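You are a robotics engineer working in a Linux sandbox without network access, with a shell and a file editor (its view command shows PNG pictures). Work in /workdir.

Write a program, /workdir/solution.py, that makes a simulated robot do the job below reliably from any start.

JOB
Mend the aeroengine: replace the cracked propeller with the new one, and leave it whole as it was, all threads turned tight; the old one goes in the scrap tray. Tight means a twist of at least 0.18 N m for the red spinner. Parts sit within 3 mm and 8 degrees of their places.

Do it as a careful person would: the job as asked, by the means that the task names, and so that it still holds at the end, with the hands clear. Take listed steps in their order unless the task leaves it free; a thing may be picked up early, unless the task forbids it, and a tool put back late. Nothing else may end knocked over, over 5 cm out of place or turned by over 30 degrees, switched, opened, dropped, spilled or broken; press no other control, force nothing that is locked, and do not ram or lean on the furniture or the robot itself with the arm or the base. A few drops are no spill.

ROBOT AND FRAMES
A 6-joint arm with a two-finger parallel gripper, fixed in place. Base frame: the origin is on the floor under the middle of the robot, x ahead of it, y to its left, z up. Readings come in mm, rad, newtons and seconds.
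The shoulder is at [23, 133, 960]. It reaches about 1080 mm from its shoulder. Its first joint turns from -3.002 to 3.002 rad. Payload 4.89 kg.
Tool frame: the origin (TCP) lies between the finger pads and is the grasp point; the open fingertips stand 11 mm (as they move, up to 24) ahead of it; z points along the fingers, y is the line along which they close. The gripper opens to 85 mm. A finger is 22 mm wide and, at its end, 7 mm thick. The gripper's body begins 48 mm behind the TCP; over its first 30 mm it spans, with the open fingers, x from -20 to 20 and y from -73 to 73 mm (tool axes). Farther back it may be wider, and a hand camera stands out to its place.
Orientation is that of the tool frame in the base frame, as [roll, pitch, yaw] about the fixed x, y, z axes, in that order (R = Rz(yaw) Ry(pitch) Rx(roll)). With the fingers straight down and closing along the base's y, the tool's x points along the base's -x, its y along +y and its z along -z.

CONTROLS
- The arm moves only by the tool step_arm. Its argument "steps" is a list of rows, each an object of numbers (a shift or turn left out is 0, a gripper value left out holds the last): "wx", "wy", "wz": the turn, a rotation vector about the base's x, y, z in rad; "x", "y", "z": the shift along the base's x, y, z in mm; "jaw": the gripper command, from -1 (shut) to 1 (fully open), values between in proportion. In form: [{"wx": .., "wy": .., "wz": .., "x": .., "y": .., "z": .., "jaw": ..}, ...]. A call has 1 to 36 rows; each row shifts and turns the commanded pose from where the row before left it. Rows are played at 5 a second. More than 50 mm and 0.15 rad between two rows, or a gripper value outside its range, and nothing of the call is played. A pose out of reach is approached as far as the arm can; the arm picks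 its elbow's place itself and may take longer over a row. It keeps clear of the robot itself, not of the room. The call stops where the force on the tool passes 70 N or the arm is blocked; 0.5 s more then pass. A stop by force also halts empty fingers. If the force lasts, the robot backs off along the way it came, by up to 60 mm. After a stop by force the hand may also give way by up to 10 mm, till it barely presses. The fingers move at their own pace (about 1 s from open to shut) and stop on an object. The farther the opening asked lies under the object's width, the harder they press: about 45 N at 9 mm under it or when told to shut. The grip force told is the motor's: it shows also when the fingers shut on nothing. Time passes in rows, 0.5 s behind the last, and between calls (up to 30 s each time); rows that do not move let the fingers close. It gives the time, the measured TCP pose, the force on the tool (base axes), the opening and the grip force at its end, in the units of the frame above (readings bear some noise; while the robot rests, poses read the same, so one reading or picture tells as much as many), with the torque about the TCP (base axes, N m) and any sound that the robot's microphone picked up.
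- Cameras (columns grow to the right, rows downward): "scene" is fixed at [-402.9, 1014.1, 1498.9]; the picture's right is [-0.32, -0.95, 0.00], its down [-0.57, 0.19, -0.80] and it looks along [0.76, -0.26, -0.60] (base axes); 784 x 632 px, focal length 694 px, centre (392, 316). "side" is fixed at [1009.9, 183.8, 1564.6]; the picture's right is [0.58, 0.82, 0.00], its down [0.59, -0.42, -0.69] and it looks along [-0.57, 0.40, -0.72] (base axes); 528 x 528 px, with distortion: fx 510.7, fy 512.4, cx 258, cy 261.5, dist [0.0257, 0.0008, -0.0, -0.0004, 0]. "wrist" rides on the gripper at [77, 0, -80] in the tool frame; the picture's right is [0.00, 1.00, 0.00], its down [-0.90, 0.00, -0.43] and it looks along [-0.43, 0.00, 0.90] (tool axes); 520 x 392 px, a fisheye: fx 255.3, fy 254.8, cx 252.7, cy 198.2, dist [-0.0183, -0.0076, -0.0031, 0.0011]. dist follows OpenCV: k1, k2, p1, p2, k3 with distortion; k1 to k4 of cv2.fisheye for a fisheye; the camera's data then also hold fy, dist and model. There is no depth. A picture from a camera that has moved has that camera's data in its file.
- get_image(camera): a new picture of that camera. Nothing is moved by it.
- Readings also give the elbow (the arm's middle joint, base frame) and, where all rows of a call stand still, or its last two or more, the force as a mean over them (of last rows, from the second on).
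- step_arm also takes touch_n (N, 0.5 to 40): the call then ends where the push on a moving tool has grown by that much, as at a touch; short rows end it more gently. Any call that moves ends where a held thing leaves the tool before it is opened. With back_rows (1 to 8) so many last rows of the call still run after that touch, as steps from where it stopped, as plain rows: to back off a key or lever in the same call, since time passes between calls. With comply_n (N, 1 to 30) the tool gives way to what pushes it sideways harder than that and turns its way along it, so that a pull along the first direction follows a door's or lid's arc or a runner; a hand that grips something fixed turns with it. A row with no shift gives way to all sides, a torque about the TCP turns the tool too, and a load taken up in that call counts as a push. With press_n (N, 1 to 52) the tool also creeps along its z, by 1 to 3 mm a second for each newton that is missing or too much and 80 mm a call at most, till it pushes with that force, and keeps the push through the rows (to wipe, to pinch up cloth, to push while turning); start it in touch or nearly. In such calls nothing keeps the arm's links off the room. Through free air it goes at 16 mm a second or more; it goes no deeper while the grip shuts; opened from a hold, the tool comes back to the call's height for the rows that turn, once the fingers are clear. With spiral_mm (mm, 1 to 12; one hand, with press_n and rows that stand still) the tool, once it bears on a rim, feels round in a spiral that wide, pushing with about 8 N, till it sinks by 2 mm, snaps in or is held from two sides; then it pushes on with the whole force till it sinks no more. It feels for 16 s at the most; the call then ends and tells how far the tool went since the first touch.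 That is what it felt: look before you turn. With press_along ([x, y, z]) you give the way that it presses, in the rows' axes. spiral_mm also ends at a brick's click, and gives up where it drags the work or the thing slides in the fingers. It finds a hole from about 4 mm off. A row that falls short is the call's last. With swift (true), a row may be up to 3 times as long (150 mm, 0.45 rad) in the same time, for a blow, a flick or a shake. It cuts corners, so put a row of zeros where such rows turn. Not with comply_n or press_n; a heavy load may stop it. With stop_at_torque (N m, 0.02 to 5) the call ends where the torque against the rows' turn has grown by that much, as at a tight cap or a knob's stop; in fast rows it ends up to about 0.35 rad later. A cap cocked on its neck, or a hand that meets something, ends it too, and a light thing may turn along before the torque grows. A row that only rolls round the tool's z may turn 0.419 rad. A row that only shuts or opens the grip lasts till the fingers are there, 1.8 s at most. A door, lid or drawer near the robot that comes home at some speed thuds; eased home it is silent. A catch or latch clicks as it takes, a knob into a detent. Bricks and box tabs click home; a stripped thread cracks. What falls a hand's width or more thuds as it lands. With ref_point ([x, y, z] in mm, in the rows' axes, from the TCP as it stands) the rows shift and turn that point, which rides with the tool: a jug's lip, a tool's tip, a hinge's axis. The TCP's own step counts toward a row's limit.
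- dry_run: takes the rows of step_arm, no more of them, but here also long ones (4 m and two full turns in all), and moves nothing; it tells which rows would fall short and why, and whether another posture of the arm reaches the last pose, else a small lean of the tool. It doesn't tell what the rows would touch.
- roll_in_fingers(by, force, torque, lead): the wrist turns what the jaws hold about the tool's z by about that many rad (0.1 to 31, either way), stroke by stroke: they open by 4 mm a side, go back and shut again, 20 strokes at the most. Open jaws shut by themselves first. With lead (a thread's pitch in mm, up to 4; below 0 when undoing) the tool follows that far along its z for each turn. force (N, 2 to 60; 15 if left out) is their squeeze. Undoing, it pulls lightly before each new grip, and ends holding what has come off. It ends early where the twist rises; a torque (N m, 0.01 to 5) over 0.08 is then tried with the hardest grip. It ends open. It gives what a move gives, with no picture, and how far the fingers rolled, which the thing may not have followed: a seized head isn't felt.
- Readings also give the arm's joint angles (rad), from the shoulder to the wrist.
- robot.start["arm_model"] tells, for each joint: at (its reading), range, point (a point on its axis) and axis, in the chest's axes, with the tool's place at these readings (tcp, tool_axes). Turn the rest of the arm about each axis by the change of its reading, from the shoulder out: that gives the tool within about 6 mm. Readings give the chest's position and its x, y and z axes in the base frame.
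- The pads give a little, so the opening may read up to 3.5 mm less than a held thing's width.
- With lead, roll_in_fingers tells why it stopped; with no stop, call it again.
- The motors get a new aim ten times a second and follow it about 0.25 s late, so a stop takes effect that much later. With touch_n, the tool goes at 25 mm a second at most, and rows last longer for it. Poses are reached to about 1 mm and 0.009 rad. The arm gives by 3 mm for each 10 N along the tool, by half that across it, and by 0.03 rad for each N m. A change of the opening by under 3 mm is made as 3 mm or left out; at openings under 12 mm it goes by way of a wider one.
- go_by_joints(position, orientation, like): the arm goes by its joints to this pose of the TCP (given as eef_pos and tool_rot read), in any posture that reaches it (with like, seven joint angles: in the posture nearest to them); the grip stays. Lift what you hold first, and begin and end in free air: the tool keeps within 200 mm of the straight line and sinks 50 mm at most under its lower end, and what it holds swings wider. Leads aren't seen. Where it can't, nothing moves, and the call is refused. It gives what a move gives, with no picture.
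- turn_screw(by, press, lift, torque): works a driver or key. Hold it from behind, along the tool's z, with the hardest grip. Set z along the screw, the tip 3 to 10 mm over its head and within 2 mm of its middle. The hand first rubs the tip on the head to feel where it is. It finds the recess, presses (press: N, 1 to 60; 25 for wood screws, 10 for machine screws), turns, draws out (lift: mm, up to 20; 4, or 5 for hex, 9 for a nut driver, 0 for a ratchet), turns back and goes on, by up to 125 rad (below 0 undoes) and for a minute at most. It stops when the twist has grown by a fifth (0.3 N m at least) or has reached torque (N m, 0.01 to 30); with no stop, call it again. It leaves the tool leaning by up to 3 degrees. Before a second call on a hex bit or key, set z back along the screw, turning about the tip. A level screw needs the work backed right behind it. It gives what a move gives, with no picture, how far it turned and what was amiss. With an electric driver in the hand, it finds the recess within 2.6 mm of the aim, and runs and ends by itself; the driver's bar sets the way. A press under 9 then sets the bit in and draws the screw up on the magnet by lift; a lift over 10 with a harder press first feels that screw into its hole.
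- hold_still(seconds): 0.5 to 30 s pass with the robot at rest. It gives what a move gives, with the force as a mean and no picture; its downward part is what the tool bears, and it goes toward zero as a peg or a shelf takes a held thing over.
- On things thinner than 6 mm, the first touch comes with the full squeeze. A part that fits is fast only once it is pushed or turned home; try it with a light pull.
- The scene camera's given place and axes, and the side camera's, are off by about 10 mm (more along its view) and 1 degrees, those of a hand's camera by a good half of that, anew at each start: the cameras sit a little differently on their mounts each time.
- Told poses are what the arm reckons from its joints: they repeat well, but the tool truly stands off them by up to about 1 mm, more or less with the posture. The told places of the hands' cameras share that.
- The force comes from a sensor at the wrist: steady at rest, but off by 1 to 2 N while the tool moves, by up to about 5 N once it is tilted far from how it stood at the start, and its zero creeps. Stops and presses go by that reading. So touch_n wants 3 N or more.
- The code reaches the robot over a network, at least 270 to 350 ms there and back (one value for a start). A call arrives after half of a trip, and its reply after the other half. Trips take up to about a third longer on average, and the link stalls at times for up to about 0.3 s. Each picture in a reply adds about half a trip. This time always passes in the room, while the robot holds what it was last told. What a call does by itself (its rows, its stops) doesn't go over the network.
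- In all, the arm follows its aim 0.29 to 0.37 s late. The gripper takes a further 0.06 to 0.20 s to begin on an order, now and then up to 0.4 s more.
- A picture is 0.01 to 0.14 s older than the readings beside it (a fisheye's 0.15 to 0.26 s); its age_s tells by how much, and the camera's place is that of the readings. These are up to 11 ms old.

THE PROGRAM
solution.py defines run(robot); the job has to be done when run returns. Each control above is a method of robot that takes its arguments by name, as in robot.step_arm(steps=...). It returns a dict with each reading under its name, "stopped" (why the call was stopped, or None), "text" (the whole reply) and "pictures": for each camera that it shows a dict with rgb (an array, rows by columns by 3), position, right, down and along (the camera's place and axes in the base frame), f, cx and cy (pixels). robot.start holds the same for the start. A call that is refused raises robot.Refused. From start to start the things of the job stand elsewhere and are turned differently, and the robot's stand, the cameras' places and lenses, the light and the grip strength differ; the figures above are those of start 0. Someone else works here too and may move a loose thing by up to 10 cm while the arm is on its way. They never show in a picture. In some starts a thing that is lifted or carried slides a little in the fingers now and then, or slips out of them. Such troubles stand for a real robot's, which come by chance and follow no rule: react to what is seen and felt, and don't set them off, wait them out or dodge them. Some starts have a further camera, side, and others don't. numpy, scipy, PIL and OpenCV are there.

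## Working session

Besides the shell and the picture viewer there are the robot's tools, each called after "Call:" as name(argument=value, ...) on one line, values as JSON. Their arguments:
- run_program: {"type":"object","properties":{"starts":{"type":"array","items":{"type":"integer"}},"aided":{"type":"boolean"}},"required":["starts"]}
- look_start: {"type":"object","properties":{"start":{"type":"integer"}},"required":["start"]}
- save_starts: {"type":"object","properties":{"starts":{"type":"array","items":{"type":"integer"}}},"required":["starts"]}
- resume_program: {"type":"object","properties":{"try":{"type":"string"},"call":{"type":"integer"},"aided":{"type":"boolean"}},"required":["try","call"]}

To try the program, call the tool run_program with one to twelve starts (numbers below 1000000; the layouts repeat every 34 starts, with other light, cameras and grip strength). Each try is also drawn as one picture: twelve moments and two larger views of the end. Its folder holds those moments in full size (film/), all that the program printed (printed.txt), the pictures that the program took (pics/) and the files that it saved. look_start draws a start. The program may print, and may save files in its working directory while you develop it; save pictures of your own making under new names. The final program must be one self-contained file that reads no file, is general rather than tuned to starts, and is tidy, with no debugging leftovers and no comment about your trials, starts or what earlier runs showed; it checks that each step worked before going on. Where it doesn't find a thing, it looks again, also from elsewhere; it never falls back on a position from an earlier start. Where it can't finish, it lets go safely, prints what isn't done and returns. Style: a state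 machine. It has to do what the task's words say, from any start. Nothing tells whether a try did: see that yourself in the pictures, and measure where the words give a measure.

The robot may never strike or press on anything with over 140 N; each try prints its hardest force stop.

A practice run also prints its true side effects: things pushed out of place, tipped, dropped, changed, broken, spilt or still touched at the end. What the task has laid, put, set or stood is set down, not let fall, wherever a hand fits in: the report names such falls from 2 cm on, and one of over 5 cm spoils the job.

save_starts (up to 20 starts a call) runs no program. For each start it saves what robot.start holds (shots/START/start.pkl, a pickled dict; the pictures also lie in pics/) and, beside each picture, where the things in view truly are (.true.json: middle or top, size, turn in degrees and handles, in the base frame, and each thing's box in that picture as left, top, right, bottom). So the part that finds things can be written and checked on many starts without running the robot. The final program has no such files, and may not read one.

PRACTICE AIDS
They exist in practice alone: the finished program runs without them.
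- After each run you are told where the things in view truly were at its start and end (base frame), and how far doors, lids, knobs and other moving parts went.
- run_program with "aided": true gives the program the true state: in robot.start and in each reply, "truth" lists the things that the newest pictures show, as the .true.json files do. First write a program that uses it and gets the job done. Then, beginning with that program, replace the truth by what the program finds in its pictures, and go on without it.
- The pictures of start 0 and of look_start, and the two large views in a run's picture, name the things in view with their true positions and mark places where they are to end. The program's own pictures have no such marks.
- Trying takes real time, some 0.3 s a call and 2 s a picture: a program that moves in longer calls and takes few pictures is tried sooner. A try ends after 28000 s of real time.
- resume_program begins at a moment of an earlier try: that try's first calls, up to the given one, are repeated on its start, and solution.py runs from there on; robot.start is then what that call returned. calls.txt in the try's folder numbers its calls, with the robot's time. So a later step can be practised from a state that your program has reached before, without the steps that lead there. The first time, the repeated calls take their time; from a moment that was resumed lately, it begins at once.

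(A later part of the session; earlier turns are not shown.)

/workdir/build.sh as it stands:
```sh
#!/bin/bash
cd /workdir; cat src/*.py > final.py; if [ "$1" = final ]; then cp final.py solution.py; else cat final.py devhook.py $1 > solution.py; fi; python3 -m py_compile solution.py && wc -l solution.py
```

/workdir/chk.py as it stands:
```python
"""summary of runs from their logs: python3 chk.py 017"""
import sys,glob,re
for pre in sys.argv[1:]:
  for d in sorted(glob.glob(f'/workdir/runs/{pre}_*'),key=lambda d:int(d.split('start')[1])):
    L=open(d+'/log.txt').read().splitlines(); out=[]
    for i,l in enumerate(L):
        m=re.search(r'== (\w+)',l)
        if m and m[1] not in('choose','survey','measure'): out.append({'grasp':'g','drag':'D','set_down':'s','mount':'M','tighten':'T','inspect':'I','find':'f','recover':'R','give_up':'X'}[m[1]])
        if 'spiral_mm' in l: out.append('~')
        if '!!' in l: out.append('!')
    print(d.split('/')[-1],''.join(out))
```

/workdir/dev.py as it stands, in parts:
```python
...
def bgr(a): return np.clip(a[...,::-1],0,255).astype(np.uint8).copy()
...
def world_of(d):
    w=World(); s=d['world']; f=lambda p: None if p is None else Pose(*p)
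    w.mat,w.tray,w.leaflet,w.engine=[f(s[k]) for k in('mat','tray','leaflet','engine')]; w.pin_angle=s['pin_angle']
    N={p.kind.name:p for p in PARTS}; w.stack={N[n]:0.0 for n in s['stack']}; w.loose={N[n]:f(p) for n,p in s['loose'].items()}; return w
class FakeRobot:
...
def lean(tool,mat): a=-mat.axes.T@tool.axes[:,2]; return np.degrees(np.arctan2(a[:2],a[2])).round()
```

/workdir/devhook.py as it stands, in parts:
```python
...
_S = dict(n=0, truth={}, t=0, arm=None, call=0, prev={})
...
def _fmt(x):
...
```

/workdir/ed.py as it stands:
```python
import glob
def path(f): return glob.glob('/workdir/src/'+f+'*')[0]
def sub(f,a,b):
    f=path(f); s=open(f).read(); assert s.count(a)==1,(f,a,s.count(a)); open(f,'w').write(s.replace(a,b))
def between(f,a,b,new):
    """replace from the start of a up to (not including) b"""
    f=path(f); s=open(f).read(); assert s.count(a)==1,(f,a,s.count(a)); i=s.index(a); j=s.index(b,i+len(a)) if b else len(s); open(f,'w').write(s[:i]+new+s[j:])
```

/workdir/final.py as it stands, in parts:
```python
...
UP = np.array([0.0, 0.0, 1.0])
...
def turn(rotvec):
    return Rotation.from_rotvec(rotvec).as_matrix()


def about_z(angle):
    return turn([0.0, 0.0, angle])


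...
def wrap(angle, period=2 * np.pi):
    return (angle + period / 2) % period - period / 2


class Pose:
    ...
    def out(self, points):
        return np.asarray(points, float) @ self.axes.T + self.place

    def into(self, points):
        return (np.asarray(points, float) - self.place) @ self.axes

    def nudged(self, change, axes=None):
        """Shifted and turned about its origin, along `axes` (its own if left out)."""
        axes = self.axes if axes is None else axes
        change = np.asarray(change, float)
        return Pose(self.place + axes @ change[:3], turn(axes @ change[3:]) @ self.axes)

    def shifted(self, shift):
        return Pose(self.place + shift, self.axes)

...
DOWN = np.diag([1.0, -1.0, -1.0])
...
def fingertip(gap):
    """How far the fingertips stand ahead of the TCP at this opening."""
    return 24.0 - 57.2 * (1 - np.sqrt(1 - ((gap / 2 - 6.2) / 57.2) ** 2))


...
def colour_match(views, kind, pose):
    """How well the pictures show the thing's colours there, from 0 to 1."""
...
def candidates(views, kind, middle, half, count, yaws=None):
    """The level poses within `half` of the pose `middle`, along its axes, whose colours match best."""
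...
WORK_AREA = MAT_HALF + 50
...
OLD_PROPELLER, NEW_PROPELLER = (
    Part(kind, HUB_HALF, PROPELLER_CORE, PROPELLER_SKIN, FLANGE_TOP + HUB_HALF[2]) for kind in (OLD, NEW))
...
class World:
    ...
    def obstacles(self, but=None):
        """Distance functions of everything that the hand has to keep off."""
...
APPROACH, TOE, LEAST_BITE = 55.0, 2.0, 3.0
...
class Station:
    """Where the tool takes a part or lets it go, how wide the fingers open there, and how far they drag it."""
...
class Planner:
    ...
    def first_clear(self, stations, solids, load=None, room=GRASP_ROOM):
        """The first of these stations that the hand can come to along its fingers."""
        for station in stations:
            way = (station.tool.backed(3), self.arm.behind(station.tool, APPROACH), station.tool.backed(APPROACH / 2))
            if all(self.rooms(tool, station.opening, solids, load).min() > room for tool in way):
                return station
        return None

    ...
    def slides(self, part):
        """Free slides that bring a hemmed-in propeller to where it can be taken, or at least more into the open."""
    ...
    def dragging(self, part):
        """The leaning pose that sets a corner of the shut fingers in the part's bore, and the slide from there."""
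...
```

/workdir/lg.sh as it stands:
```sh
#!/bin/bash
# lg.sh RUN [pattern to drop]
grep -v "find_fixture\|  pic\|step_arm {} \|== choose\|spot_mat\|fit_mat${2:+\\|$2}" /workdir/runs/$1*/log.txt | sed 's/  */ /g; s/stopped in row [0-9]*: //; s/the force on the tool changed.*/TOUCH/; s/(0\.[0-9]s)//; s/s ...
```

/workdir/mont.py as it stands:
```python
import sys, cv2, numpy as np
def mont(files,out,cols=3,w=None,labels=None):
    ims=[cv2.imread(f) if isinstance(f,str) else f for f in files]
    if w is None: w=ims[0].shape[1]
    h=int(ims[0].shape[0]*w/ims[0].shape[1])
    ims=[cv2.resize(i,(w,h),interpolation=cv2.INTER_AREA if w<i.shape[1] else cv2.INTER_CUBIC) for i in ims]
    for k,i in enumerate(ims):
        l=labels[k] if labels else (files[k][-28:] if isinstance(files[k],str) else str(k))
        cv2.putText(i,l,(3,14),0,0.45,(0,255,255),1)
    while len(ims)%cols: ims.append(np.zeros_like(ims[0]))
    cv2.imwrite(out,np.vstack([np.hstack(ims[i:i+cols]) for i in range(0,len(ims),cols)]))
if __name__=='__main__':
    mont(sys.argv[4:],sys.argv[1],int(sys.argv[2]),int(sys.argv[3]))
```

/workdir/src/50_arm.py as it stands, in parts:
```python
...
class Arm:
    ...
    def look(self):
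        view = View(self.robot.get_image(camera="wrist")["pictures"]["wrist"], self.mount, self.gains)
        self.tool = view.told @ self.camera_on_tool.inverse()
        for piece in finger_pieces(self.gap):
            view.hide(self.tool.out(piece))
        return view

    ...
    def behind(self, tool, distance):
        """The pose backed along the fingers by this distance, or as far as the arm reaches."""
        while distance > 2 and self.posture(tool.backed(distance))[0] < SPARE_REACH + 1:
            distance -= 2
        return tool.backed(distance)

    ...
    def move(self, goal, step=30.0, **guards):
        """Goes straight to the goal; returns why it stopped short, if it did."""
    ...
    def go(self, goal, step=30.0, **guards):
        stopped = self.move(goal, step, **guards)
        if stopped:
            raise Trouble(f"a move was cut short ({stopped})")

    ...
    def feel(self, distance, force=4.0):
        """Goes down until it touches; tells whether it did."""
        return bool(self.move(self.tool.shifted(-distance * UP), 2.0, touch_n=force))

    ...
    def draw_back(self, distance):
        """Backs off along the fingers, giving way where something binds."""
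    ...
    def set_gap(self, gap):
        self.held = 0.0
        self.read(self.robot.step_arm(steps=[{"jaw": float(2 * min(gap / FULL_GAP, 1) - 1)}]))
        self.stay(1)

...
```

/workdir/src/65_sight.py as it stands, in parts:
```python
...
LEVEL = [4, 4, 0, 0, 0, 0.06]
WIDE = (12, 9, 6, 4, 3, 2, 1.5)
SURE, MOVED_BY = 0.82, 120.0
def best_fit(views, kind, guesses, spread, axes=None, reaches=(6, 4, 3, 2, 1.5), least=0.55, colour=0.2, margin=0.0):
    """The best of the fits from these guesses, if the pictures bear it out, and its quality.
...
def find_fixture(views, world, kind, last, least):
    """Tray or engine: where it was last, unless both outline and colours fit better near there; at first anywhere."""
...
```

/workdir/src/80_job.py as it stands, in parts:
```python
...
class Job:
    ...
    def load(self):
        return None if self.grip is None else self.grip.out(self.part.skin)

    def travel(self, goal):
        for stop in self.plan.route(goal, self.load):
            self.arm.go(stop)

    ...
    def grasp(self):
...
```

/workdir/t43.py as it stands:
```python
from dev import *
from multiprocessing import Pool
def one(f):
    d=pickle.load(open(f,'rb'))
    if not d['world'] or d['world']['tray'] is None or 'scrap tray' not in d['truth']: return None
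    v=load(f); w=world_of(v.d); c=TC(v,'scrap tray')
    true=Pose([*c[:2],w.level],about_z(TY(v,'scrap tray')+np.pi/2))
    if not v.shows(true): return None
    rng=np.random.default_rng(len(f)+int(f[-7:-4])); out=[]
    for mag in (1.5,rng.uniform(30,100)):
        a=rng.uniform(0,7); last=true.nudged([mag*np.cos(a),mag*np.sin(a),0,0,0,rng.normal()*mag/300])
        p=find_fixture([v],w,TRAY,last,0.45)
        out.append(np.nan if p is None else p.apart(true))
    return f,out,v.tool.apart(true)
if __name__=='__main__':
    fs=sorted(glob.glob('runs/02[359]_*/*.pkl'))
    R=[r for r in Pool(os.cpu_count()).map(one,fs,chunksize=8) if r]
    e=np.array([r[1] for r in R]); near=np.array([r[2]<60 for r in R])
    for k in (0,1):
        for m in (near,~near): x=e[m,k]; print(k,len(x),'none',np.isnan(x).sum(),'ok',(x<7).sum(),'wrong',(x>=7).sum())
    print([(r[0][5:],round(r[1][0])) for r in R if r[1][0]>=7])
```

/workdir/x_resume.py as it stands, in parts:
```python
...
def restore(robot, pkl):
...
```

```bash
cd /workdir && cat > t45.py <<'E'
import pickle,numpy as np
R=pickle.load(open('v/ff.pkl','rb'))
def rep(name,f):
    s=name
    for kind in ('scrap tray','engine'):
        for moved in (0,1):
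            x=np.array([f(r) for r in R if r[1]==kind and r[2]==moved]); lim=7 if kind!='engine' else 4
            s+=' | %s%d none %d wrong %d'%(kind[:3],moved,np.isnan(x).sum(),(x>=lim).sum())
    print(s)
for cl in (0.3,0.2,0.1):
  for dq,dc,top in ((0.15,0,0.7),(0.15,0.1,0.7),(0.05,0.1,0.7),(0.05,0.1,0.85),(0.1,0.1,1)):
      def f(r):
        e,q,c=r[4][0]; best=e if q>0.45 and c>cl else np.nan
        qq=q if best==best else 0.45
        if qq<top:
            o=[(q2,e2) for e2,q2,c2 in r[4][1:] if q2>max(qq+dq,0.6) and c2>max(0.3,c+dc)]
            if o: best=max(o)[1]
        return best
      rep('%s %s %s %s'%(cl,dq,dc,top),f)
E
python3 t45.py
```

```text
0.3 0.15 0 0.7 | scr0 none 9 wrong 3 | scr1 none 80 wrong 94 | eng0 none 93 wrong 0 | eng1 none 235 wrong 0
0.3 0.15 0.1 0.7 | scr0 none 13 wrong 2 | scr1 none 81 wrong 94 | eng0 none 94 wrong 0 | eng1 none 235 wrong 0
0.3 0.05 0.1 0.7 | scr0 none 13 wrong 2 | scr1 none 81 wrong 94 | eng0 none 94 wrong 0 | eng1 none 235 wrong 0
0.3 0.05 0.1 0.85 | scr0 none 13 wrong 2 | scr1 none 81 wrong 94 | eng0 none 94 wrong 0 | eng1 none 235 wrong 0
0.3 0.1 0.1 1 | scr0 none 13 wrong 2 | scr1 none 81 wrong 94 | eng0 none 94 wrong 0 | eng1 none 235 wrong 0
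0.2 0.15 0 0.7 | scr0 none 5 wrong 0 | scr1 none 80 wrong 94 | eng0 none 71 wrong 0 | eng1 none 235 wrong 0
0.2 0.15 0.1 0.7 | scr0 none 5 wrong 0 | scr1 none 81 wrong 94 | eng0 none 71 wrong 0 | eng1 none 235 wrong 0
0.2 0.05 0.1 0.7 | scr0 none 5 wrong 0 | scr1 none 81 wrong 94 | eng0 none 71 wrong 0 | eng1 none 235 wrong 0
0.2 0.05 0.1 0.85 | scr0 none 5 wrong 0 | scr1 none 81 wrong 94 | eng0 none 71 wrong 0 | eng1 none 235 wrong 0
0.2 0.1 0.1 1 | scr0 none 5 wrong 0 | scr1 none 81 wrong 94 | eng0 none 71 wrong 0 | eng1 none 235 wrong 0
0.1 0.15 0 0.7 | scr0 none 5 wrong 0 | scr1 none 80 wrong 94 | eng0 none 48 wrong 0 | eng1 none 235 wrong 0
0.1 0.15 0.1 0.7 | scr0 none 5 wrong 0 | scr1 none 81 wrong 94 | eng0 none 48 wrong 0 | eng1 none 235 wrong 0
0.1 0.05 0.1 0.7 | scr0 none 5 wrong 0 | scr1 none 81 wrong 94 | eng0 none 48 wrong 0 | eng1 none 235 wrong 0
0.1 0.05 0.1 0.85 | scr0 none 5 wrong 0 | scr1 none 81 wrong 94 | eng0 none 48 wrong 0 | eng1 none 235 wrong 0
0.1 0.1 0.1 1 | scr0 none 5 wrong 0 | scr1 none 81 wrong 94 | eng0 none 48 wrong 0 | eng1 none 235 wrong 0
```

```bash
cd /workdir && python3 - <<'E'
from ed import *
between('65','def find_fixture','def find_pin_angle','''def find_fixture(views, world, kind, last, least):
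    """Tray or engine: at first anywhere on the mat; then where it was, unless outline and colours say otherwise."""
    if last is None:
        guesses = candidates(views, kind, world.mat, WORK_AREA, 4)
        return best_fit(views, kind, guesses, LEVEL, reaches=WIDE[1:], least=least + 0.05, colour=0.3)[0]
    pose, quality = best_fit(views, kind, [last], LEVEL, least=least, colour=0.15)
    if quality < 0.7:
        guesses = candidates(views, kind, last, (MOVED_BY, MOVED_BY), 4)
        colour = max(0.3, colour_match(views, kind, pose or last) + 0.1)
        pose = best_fit(views, kind, guesses, LEVEL, reaches=WIDE[1:], least=quality + 0.15, colour=colour)[0] or pose
    return pose and Pose(pose.place, about_z(last.yaw + wrap(pose.yaw - last.yaw, kind.period)))


''')
E
python3 t43.py; ./build.sh
```

```text
0 113 none 0 ok 113 wrong 0
0 381 none 5 ok 376 wrong 0
1 113 none 5 ok 83 wrong 25
1 381 none 68 ok 245 wrong 68
[]
1648 solution.py
```

Call:
run_program(starts=[90,91,92,93,94,95,96,97,98,99,100,101], aided=true)

```text
start 90: the program ran to its end; ended at 712 s after 245 calls; force stops 0; side effects: none; picture: runs/030_start90/film.png
truly, at the start (base frame, mm): model aeroengine middle [666.0, 631.0, 850.0], turned -57.0 degrees; new propeller middle [594.0, 750.0, 796.0], turned 48.0 degrees; hub plate middle [665.0, 631.0, 895.0], turned -57.0 degrees; red spinner middle [665.0, 631.0, 918.0], turned -57.0 degrees; cracked propeller middle [665.0, 631.0, 884.0], turned -57.0 degrees; scrap tray top [821.0, 459.0, 793.0], turned -45.0 degrees
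truly, at the end (base frame, mm): model aeroengine middle [666.0, 632.0, 850.0], turned -56.0 degrees; new propeller middle [665.0, 630.0, 884.0], turned 124.0 degrees; hub plate middle [664.0, 631.0, 895.0], turned -45.0 degrees; red spinner middle [665.0, 631.0, 918.0], turned 75.0 degrees; cracked propeller middle [825.0, 458.0, 800.0], turned 45.0 degrees; scrap tray top [821.0, 459.0, 793.0], turned -45.0 degrees; scrap tray middle [821.0, 459.0, 801.0], turned -45.0 degrees; teal project board middle [666.0, 615.0, 784.0], turned -45.0 degrees; pencil middle [902.0, 725.0, 784.0], turned 43.0 degrees; magnifying glass middle [1025.0, 672.0, 789.0], turned 25.0 degrees; steel parts dish middle [813.0, 806.0, 801.0], turned -45.0 degrees
truly, parts that move: timer dial turns from 0 (shut) to 355 (open) degrees: 0 at the start, 0 to 0 on the way, 0 at the end; right mouse button turns from 0 (shut) to 2 (open) degrees: -0 at the start, -0 to -0 on the way, -0 at the end; scroll wheel turns from 0 (shut) to 360 (open) degrees: 0 at the start, 0 to 0 on the way, 0 at the end; left mouse button turns from 0 (shut) to 2 (open) degrees: -0 at the start, -0 to -0 on the way, -0 at the end
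Trouble in grasp: the part slipped out of the fingers.
The new propeller is on, the spinner is tight and the cracked propeller lies in the tray.

start 91: the program ran to its end; ended at 699 s after 233 calls; force stops 0; side effects: none; picture: runs/030_start91/film.png
truly, at the start (base frame, mm): model aeroengine middle [615.0, 579.0, 850.0], turned -53.0 degrees; new propeller middle [531.0, 676.0, 796.0], turned 40.0 degrees; hub plate middle [613.0, 578.0, 895.0], turned -53.0 degrees; red spinner middle [613.0, 578.0, 918.0], turned -53.0 degrees; cracked propeller middle [613.0, 578.0, 884.0], turned -53.0 degrees; scrap tray top [813.0, 417.0, 793.0], turned -44.0 degrees
truly, at the end (base frame, mm): model aeroengine middle [614.0, 579.0, 850.0], turned -54.0 degrees; new propeller middle [613.0, 578.0, 884.0], turned 126.0 degrees; hub plate middle [613.0, 577.0, 895.0], turned -38.0 degrees; red spinner middle [613.0, 578.0, 918.0], turned 88.0 degrees; cracked propeller middle [816.0, 415.0, 800.0], turned 46.0 degrees; scrap tray top [813.0, 417.0, 793.0], turned -44.0 degrees; scrap tray middle [813.0, 417.0, 801.0], turned -44.0 degrees; teal project board middle [654.0, 569.0, 784.0], turned -44.0 degrees; pencil middle [866.0, 689.0, 784.0], turned 43.0 degrees; magnifying glass middle [990.0, 636.0, 789.0], turned 25.0 degrees; steel parts dish middle [778.0, 771.0, 801.0], turned -45.0 degrees
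truly, parts that move: timer dial turns from 0 (shut) to 355 (open) degrees: 0 at the start, 0 to 0 on the way, 0 at the end; right mouse button turns from 0 (shut) to 2 (open) degrees: -0 at the start, -0 to -0 on the way, -0 at the end; scroll wheel turns from 0 (shut) to 360 (open) degrees: 0 at the start, 0 to 0 on the way, 0 at the end; left mouse button turns from 0 (shut) to 2 (open) degrees: -0 at the start, -0 to -0 on the way, -0 at the end; tweezer leg turns from 0 (shut) to 6 (open) degrees: -0 at the start, -0 to -0 on the way, -0 at the end; nipper handle turns from 0 (shut) to 18 (open) degrees: -0 at the start, -0 to -0 on the way, -0 at the end
Trouble in grasp: the fingers missed the new propeller.
Trouble in mount: the new propeller does not go down the shaft.
The new propeller is on, the spinner is tight and the cracked propeller lies in the tray.

start 92: the program ran to its end; ended at 604 s after 195 calls; force stops 0; side effects: none; picture: runs/030_start92/film.png
truly, at the start (base frame, mm): model aeroengine middle [633.0, 550.0, 850.0], turned -63.0 degrees; new propeller middle [529.0, 689.0, 796.0], turned -111.0 degrees; hub plate middle [632.0, 549.0, 895.0], turned -63.0 degrees; red spinner middle [632.0, 549.0, 918.0], turned -63.0 degrees; cracked propeller middle [632.0, 549.0, 884.0], turned -63.0 degrees; scrap tray top [747.0, 405.0, 793.0], turned -45.0 degrees
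truly, at the end (base frame, mm): model aeroengine middle [633.0, 550.0, 850.0], turned -62.0 degrees; new propeller middle [632.0, 549.0, 884.0], turned -62.0 degrees; hub plate middle [632.0, 549.0, 895.0], turned -63.0 degrees; red spinner middle [632.0, 549.0, 918.0], turned 48.0 degrees; cracked propeller middle [749.0, 403.0, 800.0], turned -135.0 degrees; scrap tray top [747.0, 405.0, 793.0], turned -45.0 degrees; scrap tray middle [747.0, 405.0, 801.0], turned -45.0 degrees; teal project board middle [591.0, 561.0, 784.0], turned -45.0 degrees; pencil middle [795.0, 689.0, 784.0], turned 43.0 degrees; magnifying glass middle [919.0, 636.0, 789.0], turned 25.0 degrees; steel parts dish middle [707.0, 771.0, 801.0], turned -45.0 degrees
truly, parts that move: timer dial turns from 0 (shut) to 355 (open) degrees: 0 at the start, 0 to 0 on the way, 0 at the end; right mouse button turns from 0 (shut) to 2 (open) degrees: -0 at the start, -0 to -0 on the way, -0 at the end; left mouse button turns from 0 (shut) to 2 (open) degrees: -0 at the start, -0 to -0 on the way, -0 at the end; scroll wheel turns from 0 (shut) to 360 (open) degrees: 0 at the start, 0 to 0 on the way, 0 at the end; tweezer leg turns from 0 (shut) to 6 (open) degrees: -0 at the start, -0 to -0 on the way, -0 at the end; nipper handle turns from 0 (shut) to 18 (open) degrees: -0 at the start, -0 to -0 on the way, -0 at the end
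Trouble in grasp: there is no clear way.
Trouble in grasp: there is no clear way.
Trouble in mount: there is no clear way.
The new propeller is on, the spinner is tight and the cracked propeller lies in the tray.

start 93: the program ran to its end; ended at 590 s after 189 calls; force stops 0; side effects: none; picture: runs/030_start93/film.png
truly, at the start (base frame, mm): model aeroengine middle [639.0, 589.0, 850.0], turned -14.0 degrees; new propeller middle [494.0, 707.0, 796.0], turned 37.0 degrees; hub plate middle [638.0, 587.0, 895.0], turned -14.0 degrees; red spinner middle [638.0, 587.0, 918.0], turned -14.0 degrees; cracked propeller middle [638.0, 587.0, 884.0], turned -14.0 degrees; scrap tray top [831.0, 390.0, 793.0], turned -48.0 degrees
truly, at the end (base frame, mm): model aeroengine middle [638.0, 589.0, 850.0], turned -13.0 degrees; new propeller middle [638.0, 588.0, 884.0], turned -12.0 degrees; hub plate middle [637.0, 587.0, 895.0], turned -12.0 degrees; red spinner middle [638.0, 587.0, 918.0], turned 101.0 degrees; cracked propeller middle [832.0, 388.0, 800.0], turned 42.0 degrees; scrap tray top [831.0, 390.0, 793.0], turned -48.0 degrees; scrap tray middle [831.0, 390.0, 801.0], turned -48.0 degrees; teal project board middle [682.0, 552.0, 784.0], turned -48.0 degrees; pencil middle [866.0, 689.0, 784.0], turned 43.0 degrees; magnifying glass middle [990.0, 636.0, 789.0], turned 25.0 degrees; steel parts dish middle [778.0, 771.0, 801.0], turned -45.0 degrees
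truly, parts that move: timer dial turns from 0 (shut) to 355 (open) degrees: 0 at the start, 0 to 0 on the way, 0 at the end; right mouse button turns from 0 (shut) to 2 (open) degrees: -0 at the start, -0 to -0 on the way, -0 at the end; scroll wheel turns from 0 (shut) to 360 (open) degrees: 0 at the start, 0 to 0 on the way, 0 at the end; left mouse button turns from 0 (shut) to 2 (open) degrees: -0 at the start, -0 to -0 on the way, -0 at the end
The new propeller is on, the spinner is tight and the cracked propeller lies in the tray.

start 94: the program ran to its end; ended at 631 s after 215 calls; force stops 0; side effects: none; picture: runs/030_start94/film.png
truly, at the start (base frame, mm): model aeroengine middle [580.0, 688.0, 850.0], turned -58.0 degrees; new propeller middle [468.0, 873.0, 796.0], turned 1.0 degrees; hub plate middle [579.0, 687.0, 895.0], turned -58.0 degrees; red spinner middle [579.0, 687.0, 918.0], turned -58.0 degrees; cracked propeller middle [579.0, 687.0, 884.0], turned -58.0 degrees; scrap tray top [776.0, 534.0, 793.0], turned -44.0 degrees
truly, at the end (base frame, mm): model aeroengine middle [580.0, 688.0, 850.0], turned -58.0 degrees; new propeller middle [579.0, 687.0, 884.0], turned 122.0 degrees; hub plate middle [579.0, 688.0, 895.0], turned -58.0 degrees; red spinner middle [579.0, 688.0, 918.0], turned 64.0 degrees; cracked propeller middle [777.0, 534.0, 800.0], turned -134.0 degrees; scrap tray top [776.0, 534.0, 793.0], turned -44.0 degrees; scrap tray middle [776.0, 534.0, 801.0], turned -44.0 degrees; teal project board middle [618.0, 686.0, 784.0], turned -44.0 degrees; pencil middle [831.0, 795.0, 784.0], turned 43.0 degrees; magnifying glass middle [955.0, 742.0, 789.0], turned 25.0 degrees; steel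 parts dish middle [742.0, 877.0, 801.0], turned -45.0 degrees
truly, parts that move: timer dial turns from 0 (shut) to 355 (open) degrees: 0 at the start, 0 to 0 on the way, 0 at the end; right mouse button turns from 0 (shut) to 2 (open) degrees: -0 at the start, -0 to -0 on the way, -0 at the end; scroll wheel turns from 0 (shut) to 360 (open) degrees: 0 at the start, 0 to 0 on the way, 0 at the end; left mouse button turns from 0 (shut) to 2 (open) degrees: -0 at the start, -0 to -0 on the way, -0 at the end
The new propeller is on, the spinner is tight and the cracked propeller lies in the tray.

start 95: the program ran to its end; ended at 613 s after 190 calls; force stops 0; side effects: none; picture: runs/030_start95/film.png
truly, at the start (base frame, mm): model aeroengine middle [589.0, 532.0, 850.0], turned -47.0 degrees; new propeller middle [507.0, 712.0, 796.0], turned 164.0 degrees; hub plate middle [588.0, 531.0, 895.0], turned -47.0 degrees; red spinner middle [588.0, 531.0, 918.0], turned -47.0 degrees; cracked propeller middle [588.0, 531.0, 884.0], turned -47.0 degrees; scrap tray top [702.0, 374.0, 793.0], turned -48.0 degrees; scrap tray middle [702.0, 374.0, 801.0], turned -48.0 degrees; teal project board middle [555.0, 538.0, 784.0], turned -48.0 degrees
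truly, at the end (base frame, mm): model aeroengine middle [589.0, 532.0, 850.0], turned -47.0 degrees; new propeller middle [587.0, 531.0, 884.0], turned 134.0 degrees; hub plate middle [588.0, 531.0, 895.0], turned -47.0 degrees; red spinner middle [588.0, 531.0, 918.0], turned 63.0 degrees; cracked propeller middle [704.0, 372.0, 800.0], turned 42.0 degrees; scrap tray top [702.0, 374.0, 793.0], turned -48.0 degrees; scrap tray middle [702.0, 374.0, 801.0], turned -48.0 degrees; teal project board middle [555.0, 538.0, 784.0], turned -48.0 degrees; pencil middle [760.0, 654.0, 784.0], turned 43.0 degrees; magnifying glass middle [884.0, 601.0, 789.0], turned 25.0 degrees; steel parts dish middle [672.0, 735.0, 801.0], turned -45.0 degrees
truly, parts that move: timer dial turns from 0 (shut) to 355 (open) degrees: 0 at the start, 0 to 0 on the way, 0 at the end; right mouse button turns from 0 (shut) to 2 (open) degrees: -0 at the start, -0 to -0 on the way, -0 at the end; scroll wheel turns from 0 (shut) to 360 (open) degrees: 0 at the start, 0 to 0 on the way, 0 at the end; left mouse button turns from 0 (shut) to 2 (open) degrees: -0 at the start, -0 to -0 on the way, -0 at the end; nipper handle turns from 0 (shut) to 18 (open) degrees: -0 at the start, -0 to -0 on the way, -0 at the end
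The new propeller is on, the spinner is tight and the cracked propeller lies in the tray.

start 96: the program ran to its end; ended at 654 s after 220 calls; force stops 0; side effects: none; picture: runs/030_start96/film.png
truly, at the start (base frame, mm): model aeroengine middle [434.0, 696.0, 850.0], turned -85.0 degrees; new propeller middle [374.0, 910.0, 792.0], turned 44.0 degrees; hub plate middle [432.0, 696.0, 895.0], turned -85.0 degrees; red spinner middle [432.0, 696.0, 918.0], turned -85.0 degrees; cracked propeller middle [432.0, 696.0, 884.0], turned -85.0 degrees; scrap tray top [667.0, 490.0, 793.0], turned -46.0 degrees; scrap tray middle [667.0, 490.0, 801.0], turned -46.0 degrees; teal project board middle [514.0, 648.0, 784.0], turned -46.0 degrees
truly, at the end (base frame, mm): model aeroengine middle [433.0, 695.0, 850.0], turned -77.0 degrees; new propeller middle [432.0, 695.0, 884.0], turned -78.0 degrees; hub plate middle [432.0, 695.0, 895.0], turned -77.0 degrees; red spinner middle [432.0, 695.0, 918.0], turned 57.0 degrees; cracked propeller middle [669.0, 487.0, 800.0], turned -136.0 degrees; scrap tray top [667.0, 490.0, 793.0], turned -46.0 degrees; scrap tray middle [667.0, 490.0, 801.0], turned -46.0 degrees; teal project board middle [514.0, 648.0, 784.0], turned -46.0 degrees; pencil middle [725.0, 760.0, 784.0], turned 43.0 degrees; magnifying glass middle [849.0, 707.0, 789.0], turned 25.0 degrees; steel parts dish middle [636.0, 841.0, 801.0], turned -45.0 degrees
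truly, parts that move: timer dial turns from 0 (shut) to 355 (open) degrees: 0 at the start, 0 to 0 on the way, 0 at the end; right mouse button turns from 0 (shut) to 2 (open) degrees: -0 at the start, -0 to -0 on the way, -0 at the end; left mouse button turns from 0 (shut) to 2 (open) degrees: -0 at the start, -0 to -0 on the way, -0 at the end; scroll wheel turns from 0 (shut) to 360 (open) degrees: 0 at the start, 0 to 0 on the way, 0 at the end; nipper handle turns from 0 (shut) to 18 (open) degrees: -0 at the start, -0 to -0 on the way, -0 at the end; turntable switch turns from 0 (shut) to 24 (open) degrees: -0 at the start, -0 to -0 on the way, -0 at the end
The new propeller is on, the spinner is tight and the cracked propeller lies in the tray.

start 97: the program ran to its end; ended at 190 s after 108 calls; force stops 0; side effects: none; picture: runs/030_start97/film.png
truly, at the start (base frame, mm): model aeroengine middle [571.0, 701.0, 850.0], turned -53.0 degrees; new propeller middle [452.0, 801.0, 796.0], turned 43.0 degrees; hub plate middle [570.0, 700.0, 895.0], turned -53.0 degrees; red spinner middle [570.0, 700.0, 918.0], turned -53.0 degrees; cracked propeller middle [570.0, 700.0, 884.0], turned -53.0 degrees; scrap tray top [754.0, 474.0, 793.0], turned -47.0 degrees
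truly, at the end (base frame, mm): model aeroengine middle [571.0, 701.0, 850.0], turned -53.0 degrees; new propeller middle [518.0, 773.0, 796.0], turned 59.0 degrees; hub plate middle [570.0, 700.0, 895.0], turned -53.0 degrees; red spinner middle [570.0, 700.0, 918.0], turned -53.0 degrees; cracked propeller middle [570.0, 700.0, 884.0], turned -53.0 degrees; scrap tray top [754.0, 474.0, 793.0], turned -47.0 degrees; teal project board middle [605.0, 636.0, 784.0], turned -47.0 degrees; timer dial middle [643.0, 877.0, 828.0], turned to 0.0 degrees (shut 0.0, open 355.0); kitchen timer middle [643.0, 877.0, 797.0], turned -45.0 degrees; steel parts dish middle [742.0, 806.0, 801.0], turned -45.0 degrees; pencil middle [831.0, 725.0, 784.0], turned 43.0 degrees; scrap tray middle [754.0, 474.0, 801.0], turned -47.0 degrees; black computer mouse middle [600.0, 998.0, 801.0], turned -42.0 degrees
truly, parts that move: timer dial turns from 0 (shut) to 355 (open) degrees: 0 at the start, 0 to 0 on the way, 0 at the end; right mouse button turns from 0 (shut) to 2 (open) degrees: -0 at the start, -0 to -0 on the way, -0 at the end; left mouse button turns from 0 (shut) to 2 (open) degrees: -0 at the start, -0 to -0 on the way, -0 at the end; scroll wheel turns from 0 (shut) to 360 (open) degrees: 0 at the start, 0 to 0 on the way, 0 at the end; nipper handle turns from 0 (shut) to 18 (open) degrees: -0 at the start, -0 to -0 on the way, -0 at the end; tweezer leg turns from 0 (shut) to 6 (open) degrees: -0 at the start, -0 to -0 on the way, -0 at the end
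Trouble in grasp: the hand has no room for the new propeller.
Trouble in drag: the hand has no room for the new propeller.
Trouble in drag: the hand has no room for the new propeller.
Trouble in drag: the hand has no room for the new propeller.
Trouble in drag: the hand has no room for the new propeller.
Trouble in drag: the hand has no room for the new propeller.
Trouble in drag: the hand has no room for the new propeller.
Trouble in drag: the hand has no room for the new propeller.
Trouble in drag: the hand has no room for the new propeller.
Trouble in drag: the hand has no room for the new propeller.
Trouble in drag: the hand has no room for the new propeller.
Trouble in drag: the hand has no room for the new propeller.
Trouble in drag: the hand has no room for the new propeller.
Trouble in drag: the hand has no room for the new propeller.
Trouble in drag: the hand has no room for the new propeller.
Not done: mounting the new propeller, mounting the hub plate, mounting the spinner, tightening the spinner, scrapping the cracked propeller

start 98: the program ran to its end; ended at 601 s after 192 calls; force stops 0; side effects: none; picture: runs/030_start98/film.png
truly, at the start (base frame, mm): model aeroengine middle [481.0, 576.0, 850.0], turned -82.0 degrees; new propeller middle [320.0, 692.0, 796.0], turned 27.0 degrees; hub plate middle [480.0, 576.0, 895.0], turned -82.0 degrees; red spinner middle [480.0, 576.0, 918.0], turned -82.0 degrees; cracked propeller middle [480.0, 576.0, 884.0], turned -82.0 degrees; scrap tray top [704.0, 392.0, 793.0], turned -45.0 degrees; scrap tray middle [704.0, 392.0, 801.0], turned -45.0 degrees
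truly, at the end (base frame, mm): model aeroengine middle [480.0, 576.0, 850.0], turned -83.0 degrees; new propeller middle [479.0, 576.0, 884.0], turned 97.0 degrees; hub plate middle [479.0, 576.0, 895.0], turned -83.0 degrees; red spinner middle [479.0, 576.0, 918.0], turned 67.0 degrees; cracked propeller middle [706.0, 392.0, 800.0], turned -135.0 degrees; scrap tray top [704.0, 392.0, 793.0], turned -45.0 degrees; scrap tray middle [704.0, 392.0, 801.0], turned -45.0 degrees; teal project board middle [548.0, 548.0, 784.0], turned -45.0 degrees; pencil middle [760.0, 654.0, 784.0], turned 43.0 degrees; magnifying glass middle [884.0, 601.0, 789.0], turned 25.0 degrees; steel parts dish middle [672.0, 735.0, 801.0], turned -45.0 degrees
truly, parts that move: timer dial turns from 0 (shut) to 355 (open) degrees: 0 at the start, 0 to 0 on the way, 0 at the end; right mouse button turns from 0 (shut) to 2 (open) degrees: -0 at the start, -0 to -0 on the way, -0 at the end; scroll wheel turns from 0 (shut) to 360 (open) degrees: 0 at the start, 0 to 0 on the way, 0 at the end; left mouse button turns from 0 (shut) to 2 (open) degrees: -0 at the start, -0 to -0 on the way, -0 at the end; tweezer leg turns from 0 (shut) to 6 (open) degrees: -0 at the start, -0 to -0 on the way, -0 at the end
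The new propeller is on, the spinner is tight and the cracked propeller lies in the tray.

start 99: the program ran to its end; ended at 652 s after 221 calls; force stops 0; side effects: none; picture: runs/030_start99/film.png
truly, at the start (base frame, mm): model aeroengine middle [575.0, 702.0, 850.0], turned -41.0 degrees; new propeller middle [493.0, 886.0, 796.0], turned 40.0 degrees; hub plate middle [574.0, 701.0, 895.0], turned -41.0 degrees; red spinner middle [574.0, 701.0, 918.0], turned -41.0 degrees; cracked propeller middle [574.0, 701.0, 884.0], turned -41.0 degrees; scrap tray top [743.0, 574.0, 793.0], turned -44.0 degrees
truly, at the end (base frame, mm): model aeroengine middle [575.0, 702.0, 850.0], turned -42.0 degrees; new propeller middle [574.0, 700.0, 884.0], turned 139.0 degrees; hub plate middle [573.0, 700.0, 895.0], turned -41.0 degrees; red spinner middle [574.0, 701.0, 918.0], turned 14.0 degrees; cracked propeller middle [744.0, 573.0, 800.0], turned -134.0 degrees; scrap tray top [743.0, 574.0, 793.0], turned -44.0 degrees; scrap tray middle [743.0, 574.0, 801.0], turned -44.0 degrees; teal project board middle [586.0, 728.0, 784.0], turned -44.0 degrees; pencil middle [795.0, 831.0, 784.0], turned 43.0 degrees; magnifying glass middle [919.0, 778.0, 789.0], turned 25.0 degrees; steel parts dish middle [707.0, 912.0, 801.0], turned -45.0 degrees
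truly, parts that move: timer dial turns from 0 (shut) to 355 (open) degrees: 0 at the start, 0 to 0 on the way, 0 at the end; right mouse button turns from 0 (shut) to 2 (open) degrees: -0 at the start, -0 to -0 on the way, -0 at the end; left mouse button turns from 0 (shut) to 2 (open) degrees: -0 at the start, -0 to -0 on the way, -0 at the end; scroll wheel turns from 0 (shut) to 360 (open) degrees: 0 at the start, 0 to 0 on the way, 0 at the end; nipper handle turns from 0 (shut) to 18 (open) degrees: -0 at the start, -0 to -0 on the way, -0 at the end
The new propeller is on, the spinner is tight and the cracked propeller lies in the tray.

start 100: the program ran to its end; ended at 737 s after 262 calls; force stops 0; side effects: none; picture: runs/030_start100/film.png
truly, at the start (base frame, mm): model aeroengine middle [419.0, 661.0, 850.0], turned -10.0 degrees; new propeller middle [296.0, 811.0, 794.0], turned -137.0 degrees; hub plate middle [419.0, 660.0, 895.0], turned -10.0 degrees; red spinner middle [419.0, 660.0, 918.0], turned -10.0 degrees; cracked propeller middle [419.0, 660.0, 884.0], turned -10.0 degrees; scrap tray top [649.0, 454.0, 793.0], turned -43.0 degrees; teal project board middle [487.0, 604.0, 784.0], turned -43.0 degrees; scrap tray middle [649.0, 454.0, 801.0], turned -43.0 degrees
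truly, at the end (base frame, mm): model aeroengine middle [419.0, 662.0, 850.0], turned -11.0 degrees; new propeller middle [418.0, 661.0, 884.0], turned 170.0 degrees; hub plate middle [418.0, 660.0, 895.0], turned -11.0 degrees; red spinner middle [419.0, 660.0, 918.0], turned 93.0 degrees; cracked propeller middle [650.0, 454.0, 800.0], turned 48.0 degrees; scrap tray top [648.0, 454.0, 793.0], turned -43.0 degrees; scrap tray middle [648.0, 454.0, 801.0], turned -43.0 degrees; teal project board middle [487.0, 604.0, 784.0], turned -43.0 degrees; pencil middle [689.0, 725.0, 784.0], turned 43.0 degrees; magnifying glass middle [813.0, 672.0, 789.0], turned 25.0 degrees; steel parts dish middle [601.0, 806.0, 801.0], turned -45.0 degrees
truly, parts that move: timer dial turns from 0 (shut) to 355 (open) degrees: 0 at the start, 0 to 0 on the way, 0 at the end; right mouse button turns from 0 (shut) to 2 (open) degrees: -0 at the start, -0 to -0 on the way, -0 at the end; left mouse button turns from 0 (shut) to 2 (open) degrees: -0 at the start, -0 to -0 on the way, -0 at the end; scroll wheel turns from 0 (shut) to 360 (open) degrees: 0 at the start, 0 to 0 on the way, 0 at the end; tweezer leg turns from 0 (shut) to 6 (open) degrees: -0 at the start, -0 to -0 on the way, -0 at the end
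The new propeller is on, the spinner is tight and the cracked propeller lies in the tray.

start 101: the program ran to its end; ended at 621 s after 190 calls; force stops 0; side effects: none; picture: runs/030_start101/film.png
truly, at the start (base frame, mm): model aeroengine middle [499.0, 643.0, 850.0], turned -57.0 degrees; new propeller middle [374.0, 747.0, 796.0], turned 26.0 degrees; hub plate middle [498.0, 642.0, 895.0], turned -57.0 degrees; red spinner middle [498.0, 642.0, 918.0], turned -57.0 degrees; cracked propeller middle [498.0, 642.0, 884.0], turned -57.0 degrees; scrap tray top [703.0, 463.0, 793.0], turned -46.0 degrees
truly, at the end (base frame, mm): model aeroengine middle [499.0, 643.0, 850.0], turned -55.0 degrees; new propeller middle [498.0, 642.0, 884.0], turned 125.0 degrees; hub plate middle [498.0, 642.0, 895.0], turned -53.0 degrees; red spinner middle [497.0, 642.0, 918.0], turned 71.0 degrees; cracked propeller middle [707.0, 464.0, 800.0], turned -135.0 degrees; scrap tray top [703.0, 463.0, 793.0], turned -46.0 degrees; scrap tray middle [703.0, 463.0, 801.0], turned -46.0 degrees; teal project board middle [549.0, 621.0, 784.0], turned -46.0 degrees; magnifying glass middle [848.0, 707.0, 789.0], turned 25.0 degrees; pencil middle [724.0, 760.0, 784.0], turned 43.0 degrees; steel parts dish middle [636.0, 842.0, 801.0], turned -45.0 degrees
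truly, parts that move: timer dial turns from 0 (shut) to 355 (open) degrees: 0 at the start, 0 to 0 on the way, 0 at the end; right mouse button turns from 0 (shut) to 2 (open) degrees: -0 at the start, -0 to -0 on the way, -0 at the end; parts case lid turns from 0 (shut) to 115 (open) degrees: -0 at the start, -0 to -0 on the way, -0 at the end; nipper handle turns from 0 (shut) to 18 (open) degrees: -0 at the start, -0 to -0 on the way, -0 at the end; tweezer leg turns from 0 (shut) to 6 (open) degrees: -0 at the start, -0 to -0 on the way, -0 at the end; left mouse button turns from 0 (shut) to 2 (open) degrees: -0 at the start, -0 to -0 on the way, -0 at the end; scroll wheel turns from 0 (shut) to 360 (open) degrees: 0 at the start, 0 to 0 on the way, 0 at the end
The new propeller is on, the spinner is tight and the cracked propeller lies in the tray.
```

```bash
cd /workdir && python3 chk.py 030; ./lg.sh 030_start97 | head -40 | cut -c1-170; python3 - <<'E'
from dev import *
fs=sorted(glob.glob('runs/030_start97/0*.pkl'))
ims=[cv2.resize(bgr(load(f).rgb*1.3),None,fx=1.3,fy=1.3) for f in (fs[6],fs[7],fs[8],fs[-1])]
cv2.imwrite('v/a.png',np.vstack([np.hstack(ims[:2]),np.hstack(ims[2:])]))
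E
```

```text
030_start90 fgsgsgsg!RfgsgMgM~gMTI
030_start91 fg!RgsgsgsgM~~~~!RM~gM~gMTI
030_start92 fgsgsg!RgsgMg!RgM!RM~~gMTI
030_start93 fgsgsgsgMgM~gMTI
030_start94 fgsgsgsgsgM~gMgMTI
030_start95 fgsgsgsgM~gM~gMTI
030_start96 fgsgsgsgsgM~gMgMTI
030_start97 fg!RgD!RgD!RgD!RgD!RgD!RgD!RgD!RgD!RgD!RgD!RgD!RgD!RgD!RgD!X
030_start98 fgsgsgsgM~gM~~gMTI
030_start99 fgsgsgsgsgM~gM~gMTI
030_start100 fgsgsgsgsgMgM~gMTI
030_start101 fgsgsgsgM~~gM~gMTI
 0 #0 == survey
 10 #4 white_balance P[599.9 629. 797.3][0. 0. -47.6] -> [1.12, 1.09, 1.08] 
 14 #6 find_leaflet -> P[333.7 790.1 791.3][0. 0. -41.9] q0.73 q0.38 q0.36 
 14 #6 == measure
 28 #12 calibrate [0. 0. 0. 0. 0. 0.] 10 -> [-4.6 5.4 7. -0. 0. -0. ] q0.79 
 38 #16 {'touch_n': 4.0} [567.4 701.8 959.8] gap 0.0 28.0  TOUCH
 44 #20 calibrate [-4.6 5.4 7. -0. 0. -0. ] 0 -> [-4.7 2.8 12.5 -0. 0. -0. ] q0.79 
 44 #20 find_pin_angle -> -0.67 q0.88 
 44 #20 find_leaflet -> P[341.2 795.9 783.7][0. 0. -39.6] q0.76 q0.42 q0.48 
 44 #20 == find
 49 #24 find_loose new propeller [325. 160.] -> P[452.2 801.1 796.7][0. 0. 42.9] q0.94 
 49 #24 == grasp
 49 #24 grasp new propeller -> S(P[449.6 798.7 816.9][180. 10. -137.1] o44) 
 49 #24 grasp new propeller -> S(P[449.6 798.7 816.9][180. 10. -137.1] o44) 
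 59 #30 find_loose new propeller -> P[452.9 801.4 796.7][0. 0. 42.8] q0.82 
 59 #30 grasp new propeller -> S(P[452.9 801.4 815.3][-180. 0. -137.2] o36) 
 64 #34 TRUTH new propeller [518. 773. 796.] 59.0 0
 64 #34 find_loose new propeller -> P[518.8 772.9 796.7][0. 0. 59.5] q0.08 q0.09 q0.11 q0.12 q0.10 q0.10 q0.08 q0.85 
 64 #34 grasp new propeller -> None 
 64 #34 !! grasp the hand has no room for the new propeller
 64 #34 == recover
 74 #38 {'touch_n': 7} [453.2 802.5 925.2] gap 43.9 0.0  
 77 #40 find_loose new propeller -> P[517.7 773. 796.7][0. 0. 59.4] q0.65 q0.61 q0.63 q0.62 q0.61 q0.63 q0.42 
 77 #40 == grasp
 77 #40 grasp new propeller -> None 
 77 #40 == drag
 77 #40 dragging new propeller -> None 
 77 #40 !! drag the hand has no room for the new propeller
 77 #40 == recover
 85 #45 find_loose new propeller -> None q0.60 q0.60 q0.59 q0.61 q0.59 q0.60 q0.43 q0.60 
 85 #45 == grasp
 85 #45 grasp new propeller -> None 
 85 #45 == drag
 85 #45 dragging new propeller -> None 
 85 #45 !! drag the hand has no room for the new propeller
 85 #45 == recover
 93 #50 find_loose new propeller -> P[517.8 773. 796.7][0. 0. 59.5] q0.62 q0.60 q0.60 q0.61 q0.58 q0.62 q0.43 
 93 #50 == grasp
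 93 #50 grasp new propeller -> None 
 93 #50 == drag
```

View /workdir/v/a.png

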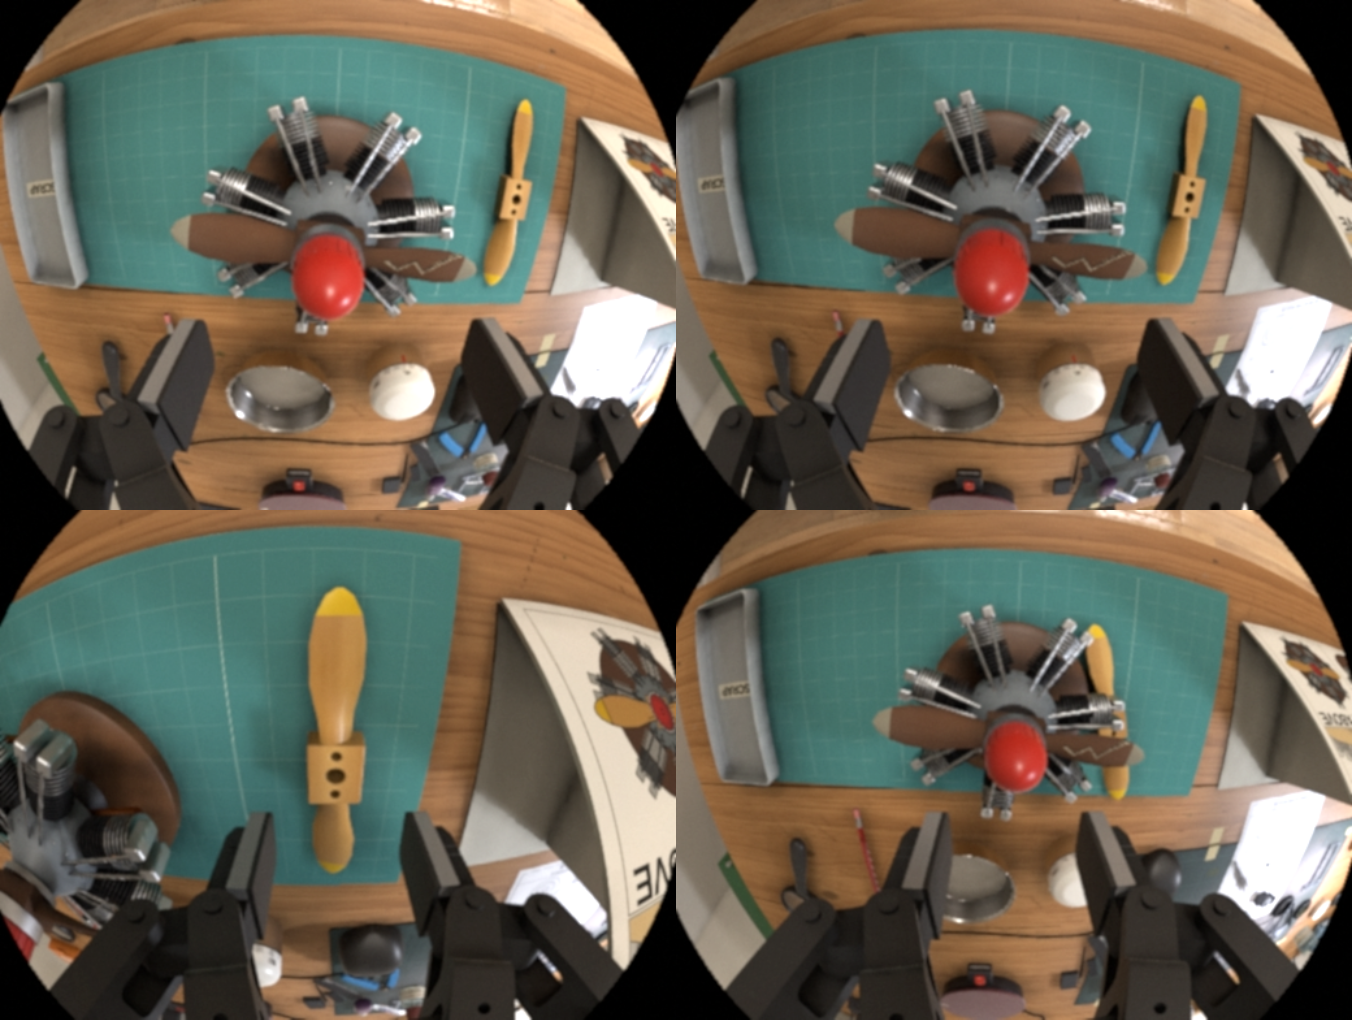

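```bash
cd /workdir && cat t37.py; cat worlds.py; cat > t46.py <<'E'
from dev import *
v=load('runs/030_start97/010.pkl'); w=world_of(v.d); arm=Arm(FakeRobot()); arm.tool=v.tool; pl=Planner(arm,w)
print(w.loose[NEW_PROPELLER].place, w.mat.into(w.loose[NEW_PROPELLER].place), w.mat.into(w.engine.place), w.mat.into(w.leaflet.place))
def rep(n):
    g=pl.grasp(NEW_PROPELLER); d=pl.dragging(NEW_PROPELLER)
    print(n, g and (g.tool.place, lean(g.tool,w.mat)), d and (d.tool.place,lean(d.tool,w.mat),d.slide), len(list(islice(pl.slides(NEW_PROPELLER),3))))
rep('full'); w.stack={}; rep('bare'); l=w.leaflet; w.leaflet=None; rep('bare no leaflet')
w.leaflet=l
E
python3 t46.py
```

```text
from worlds import *
from multiprocessing import Pool
WS=worlds(); arm=Arm(FakeRobot(0)); R=np.load('v/nograsp.npy')
def one(r):
    W,arm.tool=WS[int(r[0])]; pl=Planner(arm,W); p=W.mat@Pose(r[1:4],about_z(np.radians(r[4]))); out=''; t=time.time()
    for k in range(4):
        W.loose[NEW_PROPELLER]=p
        if pl.grasp(NEW_PROPELLER): return 'ok',out,time.time()-t
        s=pl.dragging(NEW_PROPELLER)
        if s is None: return ('noslide' if next(pl.slides(NEW_PROPELLER),None) is None else 'notool'),out,time.time()-t
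        out+=str((s.slide@W.mat.axes)[:2].round())+str(lean(s.tool,W.mat)); p=p.shifted(s.slide)
        for a in sorted(np.radians(np.arange(-40,41,1)),key=abs):
            q=p.nudged([0,0,0,0,0,a]); skin=q.out(PROPELLER_SKIN)
            if (W.floor(skin)-skin[:,2]).max()<1: p=q; break
    return 'loop',out,time.time()-t
with Pool(2) as P: res=P.map(one,R)
from collections import Counter
print(Counter(r[0] for r in res), max(r[2] for r in res)); np.set_printoptions(precision=0)
for k,(r,x) in enumerate(zip(R,res)):
    if x[0]!='ok' or k%8==0: print(r,x[:2])
from dev import *
def worlds():
    out={}
    for d in sorted(glob.glob('/workdir/runs/01[6-9]*')+glob.glob('/workdir/runs/0[2-9]*')):
        n=int(d.split('start')[1])%34
        if n in out: continue
        for f in sorted(glob.glob(d+'/0*.pkl'))[7:16]:
            w=pickle.load(open(f,'rb'))
            if w.get('world') and w['world']['tray'] and w['world']['leaflet'] and 'new propeller' in w['world']['loose']: out[n]=(world_of(w),Pose(w['p'],w['R'])); break
    return out
[518.82 772.86 796.74] [-159.84   29.23    7.  ] [-71.36  18.33   0.  ] [-297.44  -85.44   -6.  ]
full None None 3
bare None None 3
bare no leaflet None (array([513.93, 777.88, 829.97]), array([-41., -19.]), array([-105.08,   32.53,    0.  ])) 3
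```

```bash
cd /workdir && cat > x_a.py <<'E'
def main(robot):
    job = restore(robot, '030_start97/010'); arm = job.arm; w = job.world; pl = job.plan; T = _S['truth']
    def tr():
        v = arm.look(); t = T['new propeller']; print(t['centre'], t['yaw'], t['tilt'], 'E', T['model aeroengine']['centre']); return v
    arm.set_gap(0)
    for trial, (off, slide) in enumerate(((-58, [-30, 0, 0]), (-58, [0, -25, 0]), (0, [-15, -15, 0]))):
        tr(); t = T['new propeller']; pose = Pose(t['centre'], about_z(np.radians(t['yaw'])))
        if pose.axes[:, 0] @ w.mat.axes[:, 1] < 0: pose = pose.nudged([0, 0, 0, 0, 0, np.pi])
        solids = w.obstacles(but=NEW_PROPELLER); slide = w.mat.axes @ slide
        spot = pose.out([off, 0, 7])
        opts = [Pose(spot - (about_z(y) @ turn([0, p, 0]) @ DOWN) @ [0, 0, fingertip(0)], about_z(y) @ turn([0, p, 0]) @ DOWN) for p in (0, 0.15, -0.15, 0.3, -0.3) for y in np.radians(np.arange(0, 360, 15))]
        st = next((s for s in (pl.first_clear([Station(o, 0)], solids) for o in opts) if s and pl.first_clear([Station(s.tool.shifted(slide), 0)], solids)), None)
        print('station', st and _fmt(st))
        if not st: continue
        job.travel(arm.behind(st.tool, APPROACH)); arm.go(st.tool.shifted(8 * UP), 5, touch_n=5); print(arm.feel(20), arm.tool.out([0, 0, fingertip(0)])); tr()
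        print(arm.move(arm.tool.shifted(slide), 5, press_n=5, press_along=[0, 0, -1])); tr()
        arm.go(arm.tool.shifted(15 * UP), 5); arm.draw_back(APPROACH); print('wanted', pose.place + slide)
    tr()
E
./build.sh "x_resume.py x_a.py"
```

```text
1690 solution.py
```

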